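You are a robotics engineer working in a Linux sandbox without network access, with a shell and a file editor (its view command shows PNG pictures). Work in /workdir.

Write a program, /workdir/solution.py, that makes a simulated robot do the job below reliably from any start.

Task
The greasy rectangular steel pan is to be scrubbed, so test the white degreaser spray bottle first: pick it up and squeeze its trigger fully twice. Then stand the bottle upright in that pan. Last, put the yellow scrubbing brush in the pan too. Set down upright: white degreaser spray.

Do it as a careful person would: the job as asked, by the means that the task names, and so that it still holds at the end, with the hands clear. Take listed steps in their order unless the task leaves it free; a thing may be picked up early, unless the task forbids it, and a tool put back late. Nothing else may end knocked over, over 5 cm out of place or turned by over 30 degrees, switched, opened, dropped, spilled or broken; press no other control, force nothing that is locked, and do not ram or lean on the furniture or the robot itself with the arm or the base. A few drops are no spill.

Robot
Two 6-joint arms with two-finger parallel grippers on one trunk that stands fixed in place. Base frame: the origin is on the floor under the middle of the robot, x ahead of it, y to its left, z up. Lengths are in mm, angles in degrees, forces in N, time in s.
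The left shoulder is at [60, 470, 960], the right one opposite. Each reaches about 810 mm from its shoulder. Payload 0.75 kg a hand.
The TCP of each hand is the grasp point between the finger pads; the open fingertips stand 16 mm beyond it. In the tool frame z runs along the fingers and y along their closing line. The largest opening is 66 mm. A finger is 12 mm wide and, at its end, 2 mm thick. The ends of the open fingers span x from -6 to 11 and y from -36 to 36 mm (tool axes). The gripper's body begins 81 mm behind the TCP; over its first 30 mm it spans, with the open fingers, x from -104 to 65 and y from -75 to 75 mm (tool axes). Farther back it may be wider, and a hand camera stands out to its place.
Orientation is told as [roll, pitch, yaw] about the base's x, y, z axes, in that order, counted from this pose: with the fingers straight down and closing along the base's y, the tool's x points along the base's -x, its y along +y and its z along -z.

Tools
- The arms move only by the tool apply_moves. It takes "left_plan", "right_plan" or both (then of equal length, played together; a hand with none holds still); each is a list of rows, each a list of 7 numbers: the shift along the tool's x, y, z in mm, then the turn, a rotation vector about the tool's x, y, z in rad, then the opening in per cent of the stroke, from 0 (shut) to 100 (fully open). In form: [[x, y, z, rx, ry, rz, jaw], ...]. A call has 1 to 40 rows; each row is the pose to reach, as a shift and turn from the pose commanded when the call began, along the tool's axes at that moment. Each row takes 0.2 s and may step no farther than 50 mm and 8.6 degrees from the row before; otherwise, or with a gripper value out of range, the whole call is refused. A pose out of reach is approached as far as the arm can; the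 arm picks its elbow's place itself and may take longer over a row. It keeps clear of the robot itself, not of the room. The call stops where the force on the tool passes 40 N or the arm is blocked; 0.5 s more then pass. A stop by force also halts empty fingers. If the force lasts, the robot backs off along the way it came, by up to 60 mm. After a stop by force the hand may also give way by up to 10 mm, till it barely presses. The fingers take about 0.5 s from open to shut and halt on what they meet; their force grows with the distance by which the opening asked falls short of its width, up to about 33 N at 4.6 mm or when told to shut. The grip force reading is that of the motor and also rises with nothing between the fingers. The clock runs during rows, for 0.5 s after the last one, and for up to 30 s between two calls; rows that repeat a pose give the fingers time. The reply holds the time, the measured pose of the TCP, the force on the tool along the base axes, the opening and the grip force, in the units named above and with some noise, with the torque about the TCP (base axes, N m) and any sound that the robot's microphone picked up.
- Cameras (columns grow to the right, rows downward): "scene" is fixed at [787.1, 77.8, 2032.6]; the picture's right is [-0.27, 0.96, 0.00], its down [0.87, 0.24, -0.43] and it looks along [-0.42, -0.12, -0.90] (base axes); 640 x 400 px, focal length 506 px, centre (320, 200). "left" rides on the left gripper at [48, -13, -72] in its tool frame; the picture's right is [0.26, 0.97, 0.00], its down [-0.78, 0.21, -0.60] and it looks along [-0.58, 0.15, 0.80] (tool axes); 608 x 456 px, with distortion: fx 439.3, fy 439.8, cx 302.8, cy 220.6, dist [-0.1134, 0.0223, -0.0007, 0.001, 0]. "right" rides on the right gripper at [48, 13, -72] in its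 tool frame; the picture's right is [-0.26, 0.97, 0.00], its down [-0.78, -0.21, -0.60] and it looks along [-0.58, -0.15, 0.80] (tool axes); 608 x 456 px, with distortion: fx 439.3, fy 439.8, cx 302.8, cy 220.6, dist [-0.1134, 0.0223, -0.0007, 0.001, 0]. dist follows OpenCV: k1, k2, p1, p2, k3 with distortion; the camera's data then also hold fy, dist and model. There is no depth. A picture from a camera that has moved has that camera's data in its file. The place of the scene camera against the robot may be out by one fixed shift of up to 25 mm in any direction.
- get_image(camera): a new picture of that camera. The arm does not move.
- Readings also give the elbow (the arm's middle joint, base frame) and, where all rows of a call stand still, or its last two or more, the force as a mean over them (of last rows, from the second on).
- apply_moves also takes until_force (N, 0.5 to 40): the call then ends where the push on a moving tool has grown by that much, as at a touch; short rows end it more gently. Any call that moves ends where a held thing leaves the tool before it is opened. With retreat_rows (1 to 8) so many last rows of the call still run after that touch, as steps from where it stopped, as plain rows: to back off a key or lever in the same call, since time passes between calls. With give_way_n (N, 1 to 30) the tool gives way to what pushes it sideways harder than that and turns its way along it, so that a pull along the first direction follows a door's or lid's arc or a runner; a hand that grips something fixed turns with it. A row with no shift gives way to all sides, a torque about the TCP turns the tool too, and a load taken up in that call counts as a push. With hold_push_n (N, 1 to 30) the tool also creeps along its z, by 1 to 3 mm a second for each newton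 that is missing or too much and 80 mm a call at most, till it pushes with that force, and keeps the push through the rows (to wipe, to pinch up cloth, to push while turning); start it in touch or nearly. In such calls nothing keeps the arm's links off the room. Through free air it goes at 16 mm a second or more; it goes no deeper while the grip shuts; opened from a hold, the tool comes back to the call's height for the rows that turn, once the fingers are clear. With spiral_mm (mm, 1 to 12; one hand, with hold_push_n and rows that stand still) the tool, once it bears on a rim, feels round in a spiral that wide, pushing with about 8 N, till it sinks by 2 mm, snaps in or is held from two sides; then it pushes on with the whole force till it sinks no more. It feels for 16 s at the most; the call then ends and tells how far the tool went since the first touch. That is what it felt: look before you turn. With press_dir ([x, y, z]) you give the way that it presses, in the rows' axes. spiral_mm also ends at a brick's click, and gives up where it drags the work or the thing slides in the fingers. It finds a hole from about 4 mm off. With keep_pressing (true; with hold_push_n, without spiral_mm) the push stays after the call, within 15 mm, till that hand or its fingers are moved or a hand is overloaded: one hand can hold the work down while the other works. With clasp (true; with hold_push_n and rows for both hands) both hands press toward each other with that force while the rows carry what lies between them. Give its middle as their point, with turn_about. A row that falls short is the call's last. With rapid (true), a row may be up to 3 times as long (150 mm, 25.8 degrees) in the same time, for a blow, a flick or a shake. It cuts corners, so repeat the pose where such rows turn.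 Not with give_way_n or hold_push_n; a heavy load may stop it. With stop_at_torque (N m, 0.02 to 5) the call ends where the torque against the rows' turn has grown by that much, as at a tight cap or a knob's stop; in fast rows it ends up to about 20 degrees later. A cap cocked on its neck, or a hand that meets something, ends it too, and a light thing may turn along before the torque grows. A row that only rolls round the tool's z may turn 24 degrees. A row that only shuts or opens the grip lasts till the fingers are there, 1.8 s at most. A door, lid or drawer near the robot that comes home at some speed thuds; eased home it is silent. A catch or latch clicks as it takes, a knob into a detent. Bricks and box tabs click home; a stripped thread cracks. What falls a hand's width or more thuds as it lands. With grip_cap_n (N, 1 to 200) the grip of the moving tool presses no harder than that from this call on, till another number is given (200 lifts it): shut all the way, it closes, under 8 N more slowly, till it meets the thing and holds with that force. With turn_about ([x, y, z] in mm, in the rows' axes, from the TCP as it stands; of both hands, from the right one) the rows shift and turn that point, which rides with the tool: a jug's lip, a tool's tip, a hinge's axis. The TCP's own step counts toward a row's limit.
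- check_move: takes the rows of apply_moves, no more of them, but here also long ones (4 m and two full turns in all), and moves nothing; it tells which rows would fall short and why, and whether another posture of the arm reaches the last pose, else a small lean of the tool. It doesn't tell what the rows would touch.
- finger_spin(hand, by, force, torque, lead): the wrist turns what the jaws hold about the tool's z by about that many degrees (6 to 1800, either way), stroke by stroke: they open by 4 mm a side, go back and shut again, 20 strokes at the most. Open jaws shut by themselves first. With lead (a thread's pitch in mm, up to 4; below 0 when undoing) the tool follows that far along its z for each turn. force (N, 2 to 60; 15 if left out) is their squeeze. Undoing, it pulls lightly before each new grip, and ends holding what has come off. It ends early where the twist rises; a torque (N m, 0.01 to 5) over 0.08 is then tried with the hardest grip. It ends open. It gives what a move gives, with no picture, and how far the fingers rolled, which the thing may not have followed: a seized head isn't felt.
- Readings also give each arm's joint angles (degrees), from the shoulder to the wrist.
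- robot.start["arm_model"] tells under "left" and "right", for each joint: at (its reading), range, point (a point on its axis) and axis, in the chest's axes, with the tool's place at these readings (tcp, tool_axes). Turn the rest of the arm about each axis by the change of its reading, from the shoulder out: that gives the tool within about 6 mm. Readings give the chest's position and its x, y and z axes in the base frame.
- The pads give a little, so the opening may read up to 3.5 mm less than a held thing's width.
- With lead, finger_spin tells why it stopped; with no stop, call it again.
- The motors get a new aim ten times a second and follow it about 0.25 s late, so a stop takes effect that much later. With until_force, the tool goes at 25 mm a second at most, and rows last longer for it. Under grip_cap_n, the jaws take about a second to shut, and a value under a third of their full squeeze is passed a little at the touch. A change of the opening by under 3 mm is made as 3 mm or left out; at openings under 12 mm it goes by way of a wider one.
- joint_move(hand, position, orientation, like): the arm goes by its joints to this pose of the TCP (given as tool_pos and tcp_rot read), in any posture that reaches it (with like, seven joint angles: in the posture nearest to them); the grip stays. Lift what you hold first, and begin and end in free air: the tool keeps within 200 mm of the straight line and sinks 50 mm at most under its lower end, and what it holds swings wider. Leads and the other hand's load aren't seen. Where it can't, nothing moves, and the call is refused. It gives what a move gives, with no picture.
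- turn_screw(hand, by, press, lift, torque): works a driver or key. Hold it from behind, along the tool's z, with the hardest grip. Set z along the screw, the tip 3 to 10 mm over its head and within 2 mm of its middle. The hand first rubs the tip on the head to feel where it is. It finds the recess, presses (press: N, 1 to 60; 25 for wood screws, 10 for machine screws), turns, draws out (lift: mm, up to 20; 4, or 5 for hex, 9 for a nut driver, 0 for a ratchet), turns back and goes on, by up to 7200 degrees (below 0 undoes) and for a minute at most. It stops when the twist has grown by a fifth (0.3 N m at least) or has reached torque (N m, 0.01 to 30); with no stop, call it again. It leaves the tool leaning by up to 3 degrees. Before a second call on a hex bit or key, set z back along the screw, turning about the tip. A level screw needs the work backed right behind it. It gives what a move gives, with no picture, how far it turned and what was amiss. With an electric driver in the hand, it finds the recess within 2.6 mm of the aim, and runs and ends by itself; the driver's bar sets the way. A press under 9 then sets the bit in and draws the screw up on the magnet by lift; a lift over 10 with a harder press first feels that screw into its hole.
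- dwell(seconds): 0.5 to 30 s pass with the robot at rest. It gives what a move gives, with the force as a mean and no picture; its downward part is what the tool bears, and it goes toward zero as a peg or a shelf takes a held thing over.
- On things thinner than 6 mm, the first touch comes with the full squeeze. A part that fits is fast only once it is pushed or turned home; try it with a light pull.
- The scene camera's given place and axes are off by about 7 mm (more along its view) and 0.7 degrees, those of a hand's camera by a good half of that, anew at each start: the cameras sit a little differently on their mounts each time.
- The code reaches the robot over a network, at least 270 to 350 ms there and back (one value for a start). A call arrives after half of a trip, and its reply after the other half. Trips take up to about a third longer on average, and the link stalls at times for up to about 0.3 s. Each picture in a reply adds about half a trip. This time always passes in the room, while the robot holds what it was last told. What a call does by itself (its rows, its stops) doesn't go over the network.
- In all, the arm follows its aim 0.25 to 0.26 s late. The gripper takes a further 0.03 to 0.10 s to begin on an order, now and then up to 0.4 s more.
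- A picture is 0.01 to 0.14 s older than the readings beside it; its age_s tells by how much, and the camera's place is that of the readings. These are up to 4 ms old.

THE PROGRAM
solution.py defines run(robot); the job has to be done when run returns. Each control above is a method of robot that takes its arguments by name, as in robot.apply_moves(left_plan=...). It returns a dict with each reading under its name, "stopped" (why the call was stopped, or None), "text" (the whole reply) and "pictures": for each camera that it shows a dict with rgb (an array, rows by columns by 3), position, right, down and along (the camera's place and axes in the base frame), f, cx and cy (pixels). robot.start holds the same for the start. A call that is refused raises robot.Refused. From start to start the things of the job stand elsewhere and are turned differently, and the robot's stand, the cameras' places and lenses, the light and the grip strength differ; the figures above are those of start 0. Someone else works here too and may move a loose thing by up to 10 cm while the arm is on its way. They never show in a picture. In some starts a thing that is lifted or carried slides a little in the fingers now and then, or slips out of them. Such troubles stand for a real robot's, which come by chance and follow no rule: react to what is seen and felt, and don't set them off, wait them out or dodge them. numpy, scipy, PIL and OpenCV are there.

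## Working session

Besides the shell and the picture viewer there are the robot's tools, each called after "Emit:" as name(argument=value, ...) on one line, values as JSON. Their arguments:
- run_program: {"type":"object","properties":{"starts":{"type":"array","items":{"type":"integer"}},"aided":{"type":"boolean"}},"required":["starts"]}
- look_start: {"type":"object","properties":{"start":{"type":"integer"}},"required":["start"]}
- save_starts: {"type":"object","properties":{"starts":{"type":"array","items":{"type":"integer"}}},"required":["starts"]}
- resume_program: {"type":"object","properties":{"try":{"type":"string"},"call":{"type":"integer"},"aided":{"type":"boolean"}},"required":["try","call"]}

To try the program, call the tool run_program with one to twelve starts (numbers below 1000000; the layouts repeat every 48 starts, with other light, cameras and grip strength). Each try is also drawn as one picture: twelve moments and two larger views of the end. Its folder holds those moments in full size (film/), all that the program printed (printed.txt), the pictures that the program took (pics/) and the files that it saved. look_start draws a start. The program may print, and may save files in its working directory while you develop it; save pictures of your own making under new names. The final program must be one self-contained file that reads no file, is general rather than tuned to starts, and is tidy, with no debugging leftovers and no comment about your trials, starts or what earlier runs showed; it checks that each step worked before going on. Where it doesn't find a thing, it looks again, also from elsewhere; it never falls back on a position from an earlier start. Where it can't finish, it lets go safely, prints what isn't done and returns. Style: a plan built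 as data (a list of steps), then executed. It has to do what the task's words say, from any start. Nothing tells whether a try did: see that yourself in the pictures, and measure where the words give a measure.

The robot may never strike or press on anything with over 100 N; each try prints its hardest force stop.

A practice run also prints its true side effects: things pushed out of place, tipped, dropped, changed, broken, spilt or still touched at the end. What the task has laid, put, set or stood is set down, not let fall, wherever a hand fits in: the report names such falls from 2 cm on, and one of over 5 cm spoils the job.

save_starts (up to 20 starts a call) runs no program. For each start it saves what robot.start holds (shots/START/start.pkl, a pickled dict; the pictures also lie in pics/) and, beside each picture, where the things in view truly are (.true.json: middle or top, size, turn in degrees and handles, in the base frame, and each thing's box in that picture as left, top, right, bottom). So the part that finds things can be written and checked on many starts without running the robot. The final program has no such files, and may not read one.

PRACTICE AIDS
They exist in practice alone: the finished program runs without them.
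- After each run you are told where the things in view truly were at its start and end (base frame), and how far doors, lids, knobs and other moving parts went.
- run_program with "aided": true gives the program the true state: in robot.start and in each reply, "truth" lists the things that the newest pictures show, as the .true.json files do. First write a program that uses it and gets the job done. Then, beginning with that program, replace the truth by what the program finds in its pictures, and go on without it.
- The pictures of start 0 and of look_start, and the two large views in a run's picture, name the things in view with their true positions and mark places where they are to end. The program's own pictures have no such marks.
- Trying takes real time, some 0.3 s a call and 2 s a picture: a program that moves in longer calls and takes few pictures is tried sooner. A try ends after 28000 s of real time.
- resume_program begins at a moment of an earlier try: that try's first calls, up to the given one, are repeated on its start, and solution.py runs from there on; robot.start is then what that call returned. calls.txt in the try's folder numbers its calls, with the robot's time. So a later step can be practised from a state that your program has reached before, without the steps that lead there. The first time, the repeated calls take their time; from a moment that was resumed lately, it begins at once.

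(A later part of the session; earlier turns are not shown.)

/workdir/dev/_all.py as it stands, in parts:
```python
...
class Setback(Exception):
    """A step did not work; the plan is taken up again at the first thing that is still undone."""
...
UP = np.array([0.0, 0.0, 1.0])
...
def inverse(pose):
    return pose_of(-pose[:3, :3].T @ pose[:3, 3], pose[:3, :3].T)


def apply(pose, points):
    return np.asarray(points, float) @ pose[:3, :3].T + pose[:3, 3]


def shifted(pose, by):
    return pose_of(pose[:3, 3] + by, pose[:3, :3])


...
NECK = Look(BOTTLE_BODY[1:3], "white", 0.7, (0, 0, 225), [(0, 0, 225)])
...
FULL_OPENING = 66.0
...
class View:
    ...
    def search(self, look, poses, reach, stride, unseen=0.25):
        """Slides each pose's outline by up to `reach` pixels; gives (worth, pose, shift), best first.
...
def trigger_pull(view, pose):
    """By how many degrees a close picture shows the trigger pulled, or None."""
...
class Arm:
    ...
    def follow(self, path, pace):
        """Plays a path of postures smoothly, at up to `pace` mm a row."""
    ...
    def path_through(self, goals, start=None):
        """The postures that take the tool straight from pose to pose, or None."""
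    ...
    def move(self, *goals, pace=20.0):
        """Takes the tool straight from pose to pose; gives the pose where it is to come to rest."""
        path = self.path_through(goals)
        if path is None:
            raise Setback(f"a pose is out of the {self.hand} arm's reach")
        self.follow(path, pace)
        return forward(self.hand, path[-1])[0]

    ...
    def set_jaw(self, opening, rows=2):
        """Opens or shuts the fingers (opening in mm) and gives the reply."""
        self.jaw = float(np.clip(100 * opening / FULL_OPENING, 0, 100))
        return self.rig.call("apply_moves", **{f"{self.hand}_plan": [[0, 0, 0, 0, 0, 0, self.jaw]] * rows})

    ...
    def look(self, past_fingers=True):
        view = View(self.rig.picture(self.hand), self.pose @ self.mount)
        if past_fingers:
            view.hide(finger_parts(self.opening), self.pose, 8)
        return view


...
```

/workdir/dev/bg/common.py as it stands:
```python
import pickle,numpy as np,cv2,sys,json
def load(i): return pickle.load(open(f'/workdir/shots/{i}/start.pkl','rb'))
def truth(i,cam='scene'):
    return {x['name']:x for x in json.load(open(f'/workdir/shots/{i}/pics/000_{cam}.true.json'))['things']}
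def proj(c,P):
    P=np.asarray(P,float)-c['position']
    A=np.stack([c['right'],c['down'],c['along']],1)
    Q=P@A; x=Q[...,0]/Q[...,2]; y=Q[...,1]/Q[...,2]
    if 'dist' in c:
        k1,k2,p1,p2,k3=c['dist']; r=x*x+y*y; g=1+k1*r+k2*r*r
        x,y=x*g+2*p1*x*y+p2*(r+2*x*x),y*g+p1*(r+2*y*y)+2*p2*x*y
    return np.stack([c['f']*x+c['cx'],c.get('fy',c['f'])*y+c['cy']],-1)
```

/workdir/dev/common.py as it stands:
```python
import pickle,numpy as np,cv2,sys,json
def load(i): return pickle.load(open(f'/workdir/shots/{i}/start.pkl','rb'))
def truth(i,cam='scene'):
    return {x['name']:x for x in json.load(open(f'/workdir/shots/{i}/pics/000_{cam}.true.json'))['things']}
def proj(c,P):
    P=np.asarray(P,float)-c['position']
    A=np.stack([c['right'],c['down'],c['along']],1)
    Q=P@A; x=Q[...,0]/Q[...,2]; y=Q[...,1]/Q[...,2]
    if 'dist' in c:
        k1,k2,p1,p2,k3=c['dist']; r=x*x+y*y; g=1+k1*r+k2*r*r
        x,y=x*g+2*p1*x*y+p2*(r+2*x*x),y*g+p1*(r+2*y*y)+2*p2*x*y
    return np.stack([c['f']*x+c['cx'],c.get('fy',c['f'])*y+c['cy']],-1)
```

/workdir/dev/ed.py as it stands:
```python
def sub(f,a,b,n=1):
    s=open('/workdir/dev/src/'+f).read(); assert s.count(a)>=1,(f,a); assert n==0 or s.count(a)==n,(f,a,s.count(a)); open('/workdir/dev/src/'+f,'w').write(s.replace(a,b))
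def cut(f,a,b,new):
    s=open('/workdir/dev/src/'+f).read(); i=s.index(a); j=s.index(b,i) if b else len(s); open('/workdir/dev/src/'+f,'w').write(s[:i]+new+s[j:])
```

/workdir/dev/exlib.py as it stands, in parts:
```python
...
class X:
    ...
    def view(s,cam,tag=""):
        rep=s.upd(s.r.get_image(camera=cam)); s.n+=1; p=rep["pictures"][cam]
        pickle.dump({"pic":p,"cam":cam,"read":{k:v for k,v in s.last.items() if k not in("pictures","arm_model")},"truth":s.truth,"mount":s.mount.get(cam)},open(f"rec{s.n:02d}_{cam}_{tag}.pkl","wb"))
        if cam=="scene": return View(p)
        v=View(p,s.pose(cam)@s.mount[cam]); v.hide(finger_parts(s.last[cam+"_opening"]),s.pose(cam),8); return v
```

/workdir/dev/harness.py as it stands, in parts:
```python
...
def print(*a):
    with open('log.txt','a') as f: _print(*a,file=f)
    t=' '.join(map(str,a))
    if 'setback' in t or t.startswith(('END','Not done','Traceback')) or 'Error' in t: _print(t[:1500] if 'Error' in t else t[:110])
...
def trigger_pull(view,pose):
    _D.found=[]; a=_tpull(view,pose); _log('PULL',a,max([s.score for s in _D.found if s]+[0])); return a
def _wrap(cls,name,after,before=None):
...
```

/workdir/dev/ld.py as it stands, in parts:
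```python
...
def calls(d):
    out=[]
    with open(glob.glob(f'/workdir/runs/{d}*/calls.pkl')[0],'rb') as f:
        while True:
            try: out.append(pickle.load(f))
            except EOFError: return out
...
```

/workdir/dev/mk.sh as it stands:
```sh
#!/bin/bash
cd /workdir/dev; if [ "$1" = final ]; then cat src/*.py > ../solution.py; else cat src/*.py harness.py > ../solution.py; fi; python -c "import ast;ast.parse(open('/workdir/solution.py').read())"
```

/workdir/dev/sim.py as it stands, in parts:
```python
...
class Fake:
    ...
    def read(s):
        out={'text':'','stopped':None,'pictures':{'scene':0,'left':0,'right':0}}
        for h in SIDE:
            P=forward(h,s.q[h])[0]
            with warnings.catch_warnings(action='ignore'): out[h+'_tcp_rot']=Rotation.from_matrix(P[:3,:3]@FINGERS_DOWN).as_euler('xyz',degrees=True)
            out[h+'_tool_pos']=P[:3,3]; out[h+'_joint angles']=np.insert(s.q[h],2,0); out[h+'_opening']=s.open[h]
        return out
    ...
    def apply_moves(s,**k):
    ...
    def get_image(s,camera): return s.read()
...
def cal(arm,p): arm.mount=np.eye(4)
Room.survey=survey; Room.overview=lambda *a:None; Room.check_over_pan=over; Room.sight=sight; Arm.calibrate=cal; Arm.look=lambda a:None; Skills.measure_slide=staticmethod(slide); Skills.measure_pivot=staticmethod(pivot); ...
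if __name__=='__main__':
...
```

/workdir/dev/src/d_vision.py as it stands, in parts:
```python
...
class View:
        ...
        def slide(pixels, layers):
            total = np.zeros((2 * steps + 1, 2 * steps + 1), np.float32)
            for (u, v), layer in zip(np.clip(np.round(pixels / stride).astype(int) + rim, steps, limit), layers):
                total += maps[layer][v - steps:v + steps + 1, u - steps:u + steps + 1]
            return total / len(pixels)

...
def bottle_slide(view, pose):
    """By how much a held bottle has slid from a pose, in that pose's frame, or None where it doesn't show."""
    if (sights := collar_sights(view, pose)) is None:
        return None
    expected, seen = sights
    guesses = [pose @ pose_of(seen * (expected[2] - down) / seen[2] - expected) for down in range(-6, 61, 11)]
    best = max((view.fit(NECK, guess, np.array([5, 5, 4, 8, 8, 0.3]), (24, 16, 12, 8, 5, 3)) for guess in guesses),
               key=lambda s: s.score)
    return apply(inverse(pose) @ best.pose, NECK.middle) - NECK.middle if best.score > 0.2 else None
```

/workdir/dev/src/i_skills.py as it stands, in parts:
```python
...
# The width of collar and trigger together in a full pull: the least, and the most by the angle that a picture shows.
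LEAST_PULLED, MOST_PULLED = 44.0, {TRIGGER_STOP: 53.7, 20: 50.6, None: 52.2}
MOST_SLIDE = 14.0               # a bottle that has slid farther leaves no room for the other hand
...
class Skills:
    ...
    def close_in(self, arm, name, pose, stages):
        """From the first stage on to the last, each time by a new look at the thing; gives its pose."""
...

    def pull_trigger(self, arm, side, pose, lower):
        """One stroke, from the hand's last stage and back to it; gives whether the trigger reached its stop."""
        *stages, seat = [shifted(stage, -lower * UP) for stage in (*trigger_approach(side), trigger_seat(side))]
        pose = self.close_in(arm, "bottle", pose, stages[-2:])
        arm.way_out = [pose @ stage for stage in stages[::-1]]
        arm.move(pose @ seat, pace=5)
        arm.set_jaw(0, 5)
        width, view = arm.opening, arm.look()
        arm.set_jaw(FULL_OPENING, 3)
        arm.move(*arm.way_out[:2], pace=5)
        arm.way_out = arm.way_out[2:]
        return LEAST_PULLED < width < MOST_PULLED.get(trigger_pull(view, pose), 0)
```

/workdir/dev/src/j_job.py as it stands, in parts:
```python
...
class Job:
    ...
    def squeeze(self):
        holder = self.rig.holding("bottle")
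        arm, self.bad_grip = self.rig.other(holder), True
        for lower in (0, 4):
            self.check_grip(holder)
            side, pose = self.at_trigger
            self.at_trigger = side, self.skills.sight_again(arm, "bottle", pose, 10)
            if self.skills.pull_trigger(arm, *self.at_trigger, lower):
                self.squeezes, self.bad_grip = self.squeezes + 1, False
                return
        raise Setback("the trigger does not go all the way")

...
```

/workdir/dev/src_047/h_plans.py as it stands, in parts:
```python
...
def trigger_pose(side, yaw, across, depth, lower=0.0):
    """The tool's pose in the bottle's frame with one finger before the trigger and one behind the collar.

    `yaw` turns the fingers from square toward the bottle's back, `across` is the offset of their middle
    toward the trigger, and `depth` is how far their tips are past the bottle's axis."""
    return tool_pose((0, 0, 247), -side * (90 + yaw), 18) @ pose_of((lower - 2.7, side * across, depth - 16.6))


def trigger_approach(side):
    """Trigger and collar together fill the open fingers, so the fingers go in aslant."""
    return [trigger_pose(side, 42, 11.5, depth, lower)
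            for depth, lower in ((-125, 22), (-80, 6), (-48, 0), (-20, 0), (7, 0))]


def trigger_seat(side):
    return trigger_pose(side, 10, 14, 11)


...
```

```bash
cd /workdir/dev; python - <<'E'
from ed import *
cut('d_vision.py','    best = max((view.fit(NECK',None,'''    fits = [view.fit(NECK, guess, np.array([5, 5, 4, 8, 8, 0.3]), (24, 16, 12, 8, 5, 3)) for guess in guesses]
    slides = [(s.score, apply(inverse(pose) @ s.pose, NECK.middle) - NECK.middle) for s in fits if s.score > 0.2]
    return cheapest([(-score, slide) for score, slide in slides if slide[2] < 4], None)


''') if 0 else None
cut('d_vision.py','    best = max((view.fit(NECK',None,'''    fits = [view.fit(NECK, guess, np.array([5, 5, 4, 8, 8, 0.3]), (24, 16, 12, 8, 5, 3)) for guess in guesses]
    slides = [apply(inverse(pose) @ fit.pose, NECK.middle) - NECK.middle
              for fit in sorted(fits, key=lambda s: -s.score) if fit.score > 0.2]
    return next((slide for slide in slides if slide[2] < 4), None)


''')
sub('d_vision.py','"""By how much a held bottle has slid from a pose, in that pose\'s frame, or None where it doesn\'t show."""','"""By how much a held bottle has slid from a pose, in that pose\'s frame, or None. It never slides up."""')
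E
sed -n 68,80p sim.py; grep -A22 "^squeeze the trigger fully$" ../runs/048_start8018/log.txt | cut -c1-170; python - <<'E'
from ld import *
np.set_printoptions(suppress=True,precision=2,linewidth=200)
for c in calls('048_start8018')[118:146]:
    n,name,k,rep,_=c
    rows=k.get('right_plan') or k.get('left_plan')
    print(n,name,k.get('camera',''),len(rows) if rows else '',np.array(rows[-1]) if rows else '',rep['right_opening'],rep['right_grasp_force'],rep['left_opening'],rep['left_grasp_force'],rep['right_wrist_force'],rep['right_torque'])
E
```

```text
                a=s.rng.uniform(0,6.3); N=shifted(s.T[m]@standing(0,0,0,s.rng.uniform(-20,20)),s.rng.uniform(40,100)*np.array([np.cos(a),np.sin(a),0]))
                cl=CLOUD.get(m,cloud_of(PAN_SOLID)); O=Obstacles([(SOLID[n],s.T[n]) for n in SOLID if n!=m]+[s.pot]+[x for h in SIDE for x in arm_solids(h,s.q[h],66)])
                if O.gap(cl,N)>35 and apply(N,cl)[:,0].min()>240 and N[0,3]<700: s.T[m]=N; s.mover=None; s.notes.append('moved '+m); break
        return s.read()
    def get_image(s,camera): return s.read()
def survey(room,view=None):
    f=room.rig.robot
    for n in SOLID:
        if not room.rig.holding(n): room.poses[n]=shifted(f.T[n],f.err)
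def over(room,arm):
    survey(room); room.biases[arm.hand]=-room.rig.robot.err
def sight(room,arm,name,expected,slack,all_round):
    f=room.rig.robot; P=f.T[name]
squeeze the trigger fully
   [122 t246] #42 r bottle sc 0.62 seen 0.55 col 1.00 d [ 0.   0.2 -0.1] dyaw -0 tilt 2.3 tcp [ 30.5 -16.9 262.4]
   [124 t250] #43 r bottle sc 0.72 seen 0.42 col 1.00 d [-0.3  0.3 -0.1] dyaw -1 tilt 1.6 tcp [ 14.    1.9 253. ]
   [127 t266] TEXT apply_moves ['heard: click']
   [128 t268] SHUT 49.6 true [332.2 106.8 911. ] yaw -64 tilt 1 trigger 20.7
   [132 t288] PULL 22 0.5811843614872821
squeeze the trigger fully again
   [134 t288] #47 r bottle sc 0.64 seen 0.54 col 0.73 d [ 0.3  4.3 -0.7] dyaw -17 tilt 0.9 tcp [ 44.   -7.3 263.2]
   [136 t297] #48 r bottle sc 0.63 seen 0.56 col 1.00 d [-2.7 -0.4  2.5] dyaw 1 tilt 1.7 tcp [ 32.4 -14.9 259.3]
   [138 t300] #49 r bottle sc 0.67 seen 0.43 col 1.00 d [-0.3  0.1 -0.9] dyaw -0 tilt 1.9 tcp [ 13.8   0.7 255.2]
   [141 t315] TEXT apply_moves ['heard: click']
   [142 t317] SHUT 49.6 true [329.9 107.1 908. ] yaw -71 tilt 2 trigger 21.9
   [146 t336] PULL 22 0.6208121806273238
stand the bottle upright in the pan
   [152 t347] #52 survey brush [ 326. -226.  855.] 175 err [  5.6 -34.3] pan [409. 300. 855.] 164 err [  4.5 -28.2]
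   [153 t347] route left 2 legs
   [158 t361] SLIDE bottle grip [  9.7  -6.2 211.7] turn 0 open 30.0 true [450.7 273.8 990. ] yaw -36 tilt 0 inpan [ 59.9 -39.2 135. ]
   [158 t361] carried to [447.2 266.7 997.7] yaw -20 err 1.3 open 30.0 q [ 13. -14. 121. -57. -46.  56.]
   [159 t361] #56 survey brush [ 326. -226.  855.] 175 err [  5.6 -34.2] pan [409. 300. 855.] 164 err [  4.5 -28.2]
   [159 t361] over pan sc 0.89 seen 0.39 bias [-6.4 22.5  2.2] believed [-58.9  40.6 140.5] true [450.7 273.8 990. ] yaw -36 tilt 0 inpan [ 59.9 -39.2 135. ]
   [161 t365] #57 survey brush [ 326. -226.  855.] 175 err [  5.7 -34.2] pan [409. 300. 855.] 164 err [  4.5 -28.2]
   [161 t365] over pan sc 0.92 seen 0.49 bias [-6.2 22.8  2.2] believed [-80.9  51.2 141.5] true [469.7 256.8 990. ] yaw -36 tilt 0 inpan [ 82.8 -50.3 135. ]
   [173 t386] touch 10.3 xy [-0.8  0.2] open 29.2 true [466.6 257.6 859. ] yaw -34 tilt 0 inpan [ 80.4 -49.    4. ]
119 apply_moves  11 [ -0.09   0.6   26.92  -0.    -0.01  -0.01 100.  ] 66.0 0.1 31.6 30.1 [-10.2, -16.2, -7.4] [-0.21, 0.23, 0.43]Traceback (most recent call last):
  File "<stdin>", line 6, in <module>
KeyError: 'right_opening'
```

```bash
cd /workdir/dev; python - <<'E'
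import glob,re
rows=[]
for f in sorted(glob.glob('/workdir/runs/*/log.txt')+glob.glob('/workdir/runs/0[01]*/printed.txt')):
    L=open(f).read().split('\n')
    for i,l in enumerate(L):
        m=re.search(r'SHUT (\S+).*trigger (\S+)',l)
        if m and m[2]!='None': rows.append((float(m[2]),'click' in L[i-1],m[1],f.split('/')[-2]))
print(len(rows),sum(r[1] for r in rows)); print([r for r in sorted(rows) if r[0]<21.9 or not r[1]])
n=0
for f in sorted(glob.glob('/workdir/runs/04*/log.txt')):
    L=open(f).read().split('\n')
    for i,l in enumerate(L):
        if 'heard' in l and 'SHUT' not in L[i+1]: print(f.split('/')[-2],l[:80],'|',L[i+1][:60]); n+=1
        if n>12: break
E
python - <<'E'
from ld import *
np.set_printoptions(suppress=True,precision=2,linewidth=200)
for c in calls('048_start8018')[122:132]:
    n,name,k,rep,_=c
    rows=k.get('right_plan') or k.get('left_plan')
    print(n,name,k.get('camera',''),len(rows) if rows else '',np.array(rows[-1]) if rows else '',*[rep.get(x) for x in ('time_s','right_opening','right_grasp_force','left_opening','left_grasp_force','right_wrist_force','right_torque')])
    if n==127: print({a:b for a,b in rep.items() if not a.startswith(('left','right'))})
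E
head -128 ../runs/048_start8018/calls.txt | tail -5; tail -1 ../runs/048_start8018/calls.txt
```

```text
243 241
[(6.9, False, '58.8', '036_start2028'), (6.9, False, '59.2', '036_start2028'), (11.4, True, '56.8', '036_start2028'), (11.6, True, '57.5', '036_start2028'), (12.6, True, '56.8', '036_start2028'), (13.4, True, '56.4', '036_start2028'), (13.4, True, '57.1', '036_start2028'), (13.4, True, '57.1', '036_start2028'), (13.5, True, '57.1', '036_start2028'), (13.6, True, '57.1', '036_start2028'), (13.7, True, '56.4', '038_start2028'), (13.7, True, '56.8', '036_start2028'), (13.7, True, '56.8', '036_start2028'), (13.7, True, '56.8', '036_start2028'), (13.8, True, '55.8', '036_start2028'), (13.8, True, '56.4', '036_start2028'), (13.8, True, '56.8', '036_start2028'), (13.8, True, '57.1', '038_start2028'), (13.9, True, '57.5', '036_start2028'), (14.7, True, '56.1', '036_start2028'), (17.7, True, '54.0', '034_start45'), (18.4, True, '53.8', '034_start45'), (19.7, True, '51.0', '034_start45'), (20.0, True, '52.9', '032_start45'), (20.0, True, '52.9', '034_start45'), (20.1, True, '50.9', '032_start46'), (20.7, True, '49.6', '048_start8018'), (21.3, True, '51.0', '019_start1'), (21.6, True, '51.5', '032_start45'), (21.7, True, '50.1', '019_start6'), (21.8, True, '50.5', '019_start1'), (21.8, True, '50.8', '043_start6032')]
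043_start6045    [202 t438] TEXT joint_move ['heard: thud'] |    [205 t444] #72 survey bottle [613. 551. 855.] -12 err [  
045_start6043    [128 t284] TEXT apply_moves ['heard: thud'] |   setback: the brush slipped out of the right hand
045_start7001    [138 t274] TEXT apply_moves ['heard: thud'] |   setback: the brush slipped out of the left hand
045_start7014    [226 t468] TEXT apply_moves ['heard: thud'] |   setback: the brush slipped out of the right hand
045_start7019    [128 t268] TEXT apply_moves ['heard: thud, thud, thud, thud'] |   setback: the brush slipped out of the right hand
045_start7042    [154 t310] TEXT apply_moves ['heard: thud'] |   setback: the brush slipped out of the right hand
123 apply_moves  7 [  1.8    0.26  26.15  -0.     0.     0.01 100.  ] 249.9 66.0 0.1 31.6 30.6 [-10.8, -17.7, -6.6] [-0.23, 0.27, 0.41]
124 get_image right   None None None None None None None
125 apply_moves  40 [ -9.53   4.97 -14.21   0.36  -0.02   0.12 100.  ] 259.5 66.0 0.0 31.2 29.8 [7.4, 13.0, 0.0] [0.48, -0.09, 0.58]
126 apply_moves  26 [ 12.79   0.51  11.47   0.18   0.02   0.06 100.  ] 265.5 66.0 0.3 30.8 29.7 [-6.2, -17.1, -6.0] [0.38, 0.0, 0.8]
127 apply_moves  5 [0. 0. 0. 0. 0. 0. 0.] 268.0 49.6 28.6 30.4 30.3 [-4.8, -7.1, 0.5] [0.49, 0.1, 0.82]
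{'stopped': None, 'text': "time_s: 268.0\nleft_tool_pos: [325.6, 91.8, 1128.6]\nleft_tcp_rot: [-169.8, -80.7, 88.7]\nleft_wrist_force: [-0.6, -3.6, -5.2]\nleft_mean force: [-0.1, -2.71, -5.87]\nleft_torque: [-0.11, -0.09, -0.61]\nleft_opening: 30.4\nleft_grasp_force: 30.3\nleft_joint angles: [38.0, -2.2, 0.0, 125.7, -51.7, -59.0, 43.2]\nleft_elbow: [98.0, 441.1, 1262.1]\nright_tool_pos: [329.9, 102.4, 1165.1]\nright_tcp_rot: [0.3, -70.6, 51.8]\nright_wrist_force: [-4.8, -7.1, 0.5]\nright_mean force: [-6.35, -10.64, -0.24]\nright_torque: [0.49, 0.1, 0.82]\nright_opening: 49.6\nright_grasp_force: 28.6\nright_joint angles: [70.0, 18.4, 0.0, 70.5, -39.4, 27.0, 42.4]\nright_elbow: [112.1, -328.0, 1226.0]\nright joints allow a turn about the tool's z of: [130.0, -210.0]\nchest position: [-0.1, 0.2, 960.0]\nchest axes: [[1.0, 0.0, -0.0001], [0.0, 1.0, 0.0], [0.0001, 0.0, 1.0]]\nheard: click", 'time_s': 268.0, 'chest position': [-0.1, 0.2, 960.0], 'chest axes': [[1.0, 0.0, -0.0001], [0.0, 1.0, 0.0], [0.0001, 0.0, 1.0]], 'heard': 'click'}
128 get_image scene   None None None None None None None
129 get_image right   None None None None None None None
130 apply_moves  3 [  0.   0.   0.   0.   0.   0. 100.] 271.6 66.0 0.3 30.4 30.3 [1.4, -4.5, -2.7] [0.13, -0.23, 0.23]
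131 apply_moves  40 [ -5.87  -6.58  -1.72  -0.28  -0.01  -0.1  100.  ] 280.5 66.0 0.0 30.4 29.8 [-12.2, -14.0, -9.0] [0.3, -0.3, -0.12]
132 apply_moves  32 [ -7.29  -7.64 -35.69  -0.23  -0.01  -0.09 100.  ] 287.8 66.0 0.1 30.4 29.9 [12.2, 18.3, 4.8] [0.17, -0.22, -0.38]
124 250.3 s get_image
125 259.5 s apply_moves
126 265.5 s apply_moves
127 268.0 s apply_moves
128 268.4 s get_image
273 576.0 s get_image
```

```bash
cd /workdir/dev; cat > ../solution.py <<'E'
import numpy as np
def run(robot):
    def tell(tag,r):
        t=robot.get_image(camera='scene')['truth']; t=t['things'] if isinstance(t,dict) else t
        d={x['name']:x for x in t}
        print(tag,r['right_opening'],r['left_opening'],d.get('degreaser trigger',{}).get('now'),d['white degreaser spray']['yaw'],d['white degreaser spray']['centre'],r['stopped'])
    def go(v): return robot.apply_moves(right_plan=[[*map(float,np.array(v)*k/3),0] for k in (1,2,3,3)])
    tell('start',robot.start)
    tell('dwell',robot.apply_moves(right_plan=[[0,0,0,0,0,0,0]]*5))
    tell('back 4',go([0,0,-4,0,0,0]))
    tell('fwd 4',go([0,0,4,0,0,0]))
    tell('turn +6',go([0,0,0,.1,0,.033]))
    tell('turn -6',go([0,0,0,-.1,0,-.033]))
E
```

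```text
(no output)
```

Emit:
resume_program(try="048_start8018", call=127, aided=true)

```text
start 8018: the program ran to its end; ended at 280 s after 11 calls; force stops 0; side effects: degreaser trigger was pressed out of turn; degreaser is still touched; degreaser trigger is still touched; picture: runs/049_start8018/film.png
truly, at the start (base frame, mm): white degreaser spray middle [427.0, -38.0, 1010.0], turned -140.0 degrees; degreaser trigger middle [453.0, -16.0, 1120.0], turned to -0.0 degrees (shut 0.0, open 22.0); gastro pan top [404.0, 328.0, 859.0], turned -16.0 degrees; scrubbing brush middle [320.0, -192.0, 897.0], turned 176.0 degrees; steam pan middle [404.0, 328.0, 905.0], turned -16.0 degrees; baked-on ramekin middle [549.0, -450.0, 878.0], turned -90.0 degrees
truly, at the end (base frame, mm): white degreaser spray middle [337.0, 103.0, 1065.0], turned 111.0 degrees; degreaser trigger middle [344.0, 78.0, 1173.0], turned to 22.0 degrees (shut 0.0, open 22.0); gastro pan top [404.0, 328.0, 859.0], turned -16.0 degrees; scrubbing brush middle [320.0, -192.0, 897.0], turned 176.0 degrees; steam pan middle [404.0, 328.0, 905.0], turned -16.0 degrees; carrot end middle [654.0, 75.0, 863.0], turned -10.0 degrees; carrot end middle [694.0, 60.0, 863.0], turned -90.0 degrees
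truly, parts that move: degreaser trigger turns from 0 (shut) to 22 (open) degrees: -0 at the start, -0 to 22 on the way, 22 at the end; sanitiser pump slides from 0 (shut) to 20 (open) mm: -0 at the start, -0 to -0 on the way, -0 at the end; utensil drawer slides from 0 (shut) to 400 (open) mm: 0 at the start, 0 to 0 on the way, 0 at the end
start 49.6 30.4 None 116.0 [335.0, 101.0, 1067.0] None
dwell 49.2 30.4 None 116.0 [335.0, 101.0, 1067.0] None
back 4 49.2 30.4 None 116.0 [335.0, 101.0, 1067.0] None
fwd 4 49.2 30.4 None 115.0 [335.0, 101.0, 1066.0] None
turn +6 49.6 30.4 None 110.0 [335.0, 102.0, 1066.0] None
turn -6 47.2 30.4 None 111.0 [337.0, 103.0, 1065.0] None
```

```bash
cd /workdir; sed -i "s/t=robot.get_image(camera='scene')\['truth'\]/t=robot.get_image(camera='right')['truth']/; s/d\['white degreaser spray'\]\['yaw'\],d\['white degreaser spray'\]\['centre'\],//" solution.py; sed -i "s/    tell('back 4'/    tell('dwell',robot.apply_moves(right_plan=[[0,0,0,0,0,0,0]]*5))\n    tell('dwell',robot.apply_moves(right_plan=[[0,0,0,0,0,0,0]]*5))\n    tell('back 4'/" solution.py; echo "    tell('open',robot.apply_moves(right_plan=[[0,0,0,0,0,0,100]]*5))" >> solution.py; cat solution.py | tail -9
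```

```text
    tell('start',robot.start)
    tell('dwell',robot.apply_moves(right_plan=[[0,0,0,0,0,0,0]]*5))
    tell('dwell',robot.apply_moves(right_plan=[[0,0,0,0,0,0,0]]*5))
    tell('dwell',robot.apply_moves(right_plan=[[0,0,0,0,0,0,0]]*5))
    tell('back 4',go([0,0,-4,0,0,0]))
    tell('fwd 4',go([0,0,4,0,0,0]))
    tell('turn +6',go([0,0,0,.1,0,.033]))
    tell('turn -6',go([0,0,0,-.1,0,-.033]))
    tell('open',robot.apply_moves(right_plan=[[0,0,0,0,0,0,100]]*5))
```

Emit:
resume_program(try="048_start8018", call=127, aided=true)

```text
start 8018: the program ran to its end; ended at 288 s after 17 calls; force stops 0; side effects: degreaser trigger was pressed out of turn; degreaser is still touched; picture: runs/050_start8018/film.png
truly, at the start (base frame, mm): white degreaser spray middle [427.0, -38.0, 1010.0], turned -140.0 degrees; degreaser trigger middle [453.0, -16.0, 1120.0], turned to -0.0 degrees (shut 0.0, open 22.0); gastro pan top [404.0, 328.0, 859.0], turned -16.0 degrees; scrubbing brush middle [320.0, -192.0, 897.0], turned 176.0 degrees; steam pan middle [404.0, 328.0, 905.0], turned -16.0 degrees; baked-on ramekin middle [549.0, -450.0, 878.0], turned -90.0 degrees
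truly, at the end (base frame, mm): white degreaser spray middle [338.0, 104.0, 1065.0], turned 111.0 degrees; degreaser trigger middle [349.0, 70.0, 1174.0], turned to -0.0 degrees (shut 0.0, open 22.0); gastro pan top [404.0, 328.0, 859.0], turned -16.0 degrees; scrubbing brush middle [320.0, -192.0, 897.0], turned 176.0 degrees; steam pan middle [404.0, 328.0, 905.0], turned -16.0 degrees; carrot end middle [654.0, 75.0, 863.0], turned -10.0 degrees; carrot end middle [694.0, 60.0, 863.0], turned -90.0 degrees
truly, parts that move: degreaser trigger turns from 0 (shut) to 22 (open) degrees: -0 at the start, -0 to 22 on the way, -0 at the end
start 49.6 30.4 20.7 None
dwell 49.2 30.4 20.8 None
dwell 49.2 30.4 20.9 None
dwell 49.2 30.4 20.9 None
back 4 49.2 30.4 20.9 None
fwd 4 49.2 30.4 21.0 None
turn +6 49.6 30.4 20.6 None
turn -6 47.2 30.4 22.0 None
open 66.0 30.4 -0.0 None
```

```bash
cd /workdir/dev; python - <<'E'
from ed import *
sub('h_plans.py','''def trigger_seat(side):
    return trigger_pose(side, 10, 14, 11)
''','''def trigger_stroke(side):
    """Where the fingers shut, and where they turn back to, so that friction draws a stiff trigger home."""
    return [trigger_pose(side, yaw, 14, 11) for yaw in (10, 17)]
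''')
sub('i_skills.py','''        *stages, seat = [shifted(stage, -lower * UP) for stage in (*trigger_approach(side), trigger_seat(side))]''',
'''        *stages, seat, home = [shifted(stage, -lower * UP) for stage in trigger_approach(side) + trigger_stroke(side)]''')
sub('i_skills.py','''        arm.set_jaw(0, 5)
''','''        arm.set_jaw(0, 5)
        arm.move(arm.pose @ inverse(seat) @ home, pace=5)
''')
sub('i_skills.py','LEAST_PULLED, MOST_PULLED = 44.0,','LEAST_PULLED, MOST_PULLED = 42.0,')
E
grep -n "trigger_seat" src/*.py *.py | grep -v _all; sed -i "s/_log('PULL',a,max(\[s.score for s in _D.found if s\]+\[0\]))/_log('PULL',a,round(max([s.score for s in _D.found if s]+[0]),2),'widths',[x.opening for x in _D.job.rig.arms.values()],'trigger',_D.truth.get('degreaser trigger',{}).get('now'),_peek('bottle'))/" harness.py; grep -n "PULL" harness.py; grep -n "def squeezing_at" -A9 src/h_plans.py; sed -n 1,60p sim.py | grep -n "trigger\|seat"
```

```text
src/h_plans.py:196:        return max(strain(hand, bottle @ tool) for tool in (stages[0], stages[-1], trigger_seat(side))), side
src/h_plans.py:203:        gap = min(holder.gap(HAND_CLOUD, tool) for tool in (trigger_approach(side)[-1], trigger_seat(side)))
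75:    _D.found=[]; a=_tpull(view,pose); _log('PULL',a,round(max([s.score for s in _D.found if s]+[0]),2),'widths',[x.opening for x in _D.job.rig.arms.values()],'trigger',_D.truth.get('degreaser trigger',{}).get('now'),_peek('bottle')); return a
191:    def squeezing_at(self, place, yaw):
192-        """(cost, side) for the other hand to work the trigger of a bottle that is held like this."""
193-        bottle, hand = standing(*place, yaw), OTHER[self.hand]
194-        side = 1 if apply(inverse(bottle), shoulder(hand))[1] > 0 else -1
195-        stages = trigger_approach(side)
196-        return max(strain(hand, bottle @ tool) for tool in (stages[0], stages[-1], trigger_seat(side))), side
197-
198-    @staticmethod
199-    @cache
200-    def crowding(held_at, side):
```

```bash
cd /workdir/dev; python - <<'E'
from ed import *
sub('h_plans.py','''def trigger_stroke(side):
    """Where the fingers shut, and where they turn back to, so that friction draws a stiff trigger home."""
    return [trigger_pose(side, yaw, 14, 11) for yaw in (10, 17)]
''','''def trigger_seat(side, turned_back=0):
    return trigger_pose(side, 10 + turned_back, 14, 11)
''')
cut('i_skills.py','    def pull_trigger(',None,'''    def pull_trigger(self, arm, side, pose, lower):
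        """Pinches trigger and collar, from the hand's last stage; gives whether the trigger has reached its stop.

        The shut fingers turn back a little, so that their friction draws a stiff trigger home."""
        *stages, seat = [shifted(stage, -lower * UP) for stage in (*trigger_approach(side), trigger_seat(side))]
        pose = self.close_in(arm, "bottle", pose, stages[-2:])
        arm.way_out = [pose @ stage for stage in stages[::-1]]
        arm.move(pose @ seat, pace=5)
        arm.set_jaw(0, 5)
        if (path := arm.path_through([arm.pose @ inverse(trigger_seat(side)) @ trigger_seat(side, 7)])) is not None:
            arm.follow(path, 5)
        return LEAST_PULLED < arm.opening < MOST_PULLED.get(trigger_pull(arm.look(), pose), 0)

    @staticmethod
    def release_trigger(arm):
        """Lets the trigger spring back, and takes the hand back to its last stage."""
        arm.set_jaw(FULL_OPENING, 3)
        arm.move(*arm.way_out[:2], pace=5)
        arm.way_out = arm.way_out[2:]


''')
cut('j_job.py','            if self.skills.pull_trigger(','        raise Setback("the trigger does','''            full = self.skills.pull_trigger(arm, *self.at_trigger, lower)
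            self.squeezes, self.bad_grip = self.squeezes + int(full), not full
            self.skills.release_trigger(arm)
            if full:
                return
''')
E
sed -i 's/^def survey(room,view=None):/def survey(room,view=None):\n    survey0(room); return [n for n in SOLID if n!="brush"]\ndef survey0(room):/; s/Arm.look=lambda a:None/Arm.look=lambda a,**k:None/' sim.py; grep -n "def slide" -A6 sim.py; grep -n "def squeeze" -A16 src/j_job.py; python lint.py | grep -v shadows; export OMP_NUM_THREADS=1; time timeout 550 python sim.py "range(0,48,3)" 2>&1 | cut -c1-200 | tail -20
```

```text
85:def slide(arm):
86-    f=arm.rig.robot
87-    if f.slide and f.T['bottle'][2,3]>900 and f.rng.random()<.3:
88-        f.slide=False; f.notes.append('slide'); arm.grip=shifted(arm.grip,40*UP); f.held[arm.hand]=('bottle',shifted(f.held[arm.hand][1],40*UP)); return 40.
89-    return 0.
90-def pivot(arm):
91-    f=arm.rig.robot
78:    def squeeze(self):
79-        holder = self.rig.holding("bottle")
80-        arm, self.bad_grip = self.rig.other(holder), True
81-        for lower in (0, 4):
82-            self.check_grip(holder)
83-            side, pose = self.at_trigger
84-            self.at_trigger = side, self.skills.sight_again(arm, "bottle", pose, 10)
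85-            full = self.skills.pull_trigger(arm, *self.at_trigger, lower)
86-            self.squeezes, self.bad_grip = self.squeezes + int(full), not full
87-            self.skills.release_trigger(arm)
88-            if full:
89-                return
90-        raise Setback("the trigger does not go all the way")
91-
92-    def stand_bottle(self):
93-        self.stand_back()
94-        if self.room.missing():
unused in anywhere {'pose'}
once []
long [] lines 2274
0 OK  16s (5, 'bottle:l:None') 559 sing 0 rbo rbr |
3 OK  14s (5, 'bottle:l:None') 545 sing 0 rbo rbr |
6 OK  12s (6, 'bottle:l:None') 537 sing 0 rbo rbr |
9 OK  15s (6, 'bottle:l:None') 547 sing 0 rbo lbr |
12 OK  31s (5, 'bottle:l:None') 578 sing 0 rbo rbo rbr |
15 OK  18s (5, 'bottle:l:None') 553 sing 0 rbo rbr lbr |
18 OK  23s (6, 'bottle:l:None') 490 sing 0 rbo rbr lbr |
21 OK  31s (5, 'bottle:l:None') 530 sing 0 rbo rbo rbr lbr |
24 OK  16s (7, 'bottle:l:None') 555 sing 0 rbo lbr |
27 OK  20s (4, 'bottle:l:None') 573 sing 0 rbo rbr |
30 OK  29s (5, 'bottle:l:None') 564 sing 0 rbo rbr |
33 OK  20s (4, 'bottle:l:None') 540 sing 0 rbo rbr lbr |
36 OK  23s (5, 'bottle:l:None') 555 sing 0 rbo rbo rbr lbr |
39 OK  14s (6, 'bottle:l:None') 549 sing 0 rbo rbr |
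42 OK  16s (5, 'bottle:l:None') 506 sing 0 rbo rbr |
45 OK  17s (4, 'bottle:l:None') 579 sing 0 rbo rbr lbr |
real	5m16.263s
user	5m15.069s
sys	0m0.123s
```

```bash
cd /workdir/dev; ./mk.sh
```

```text
(no output)
```

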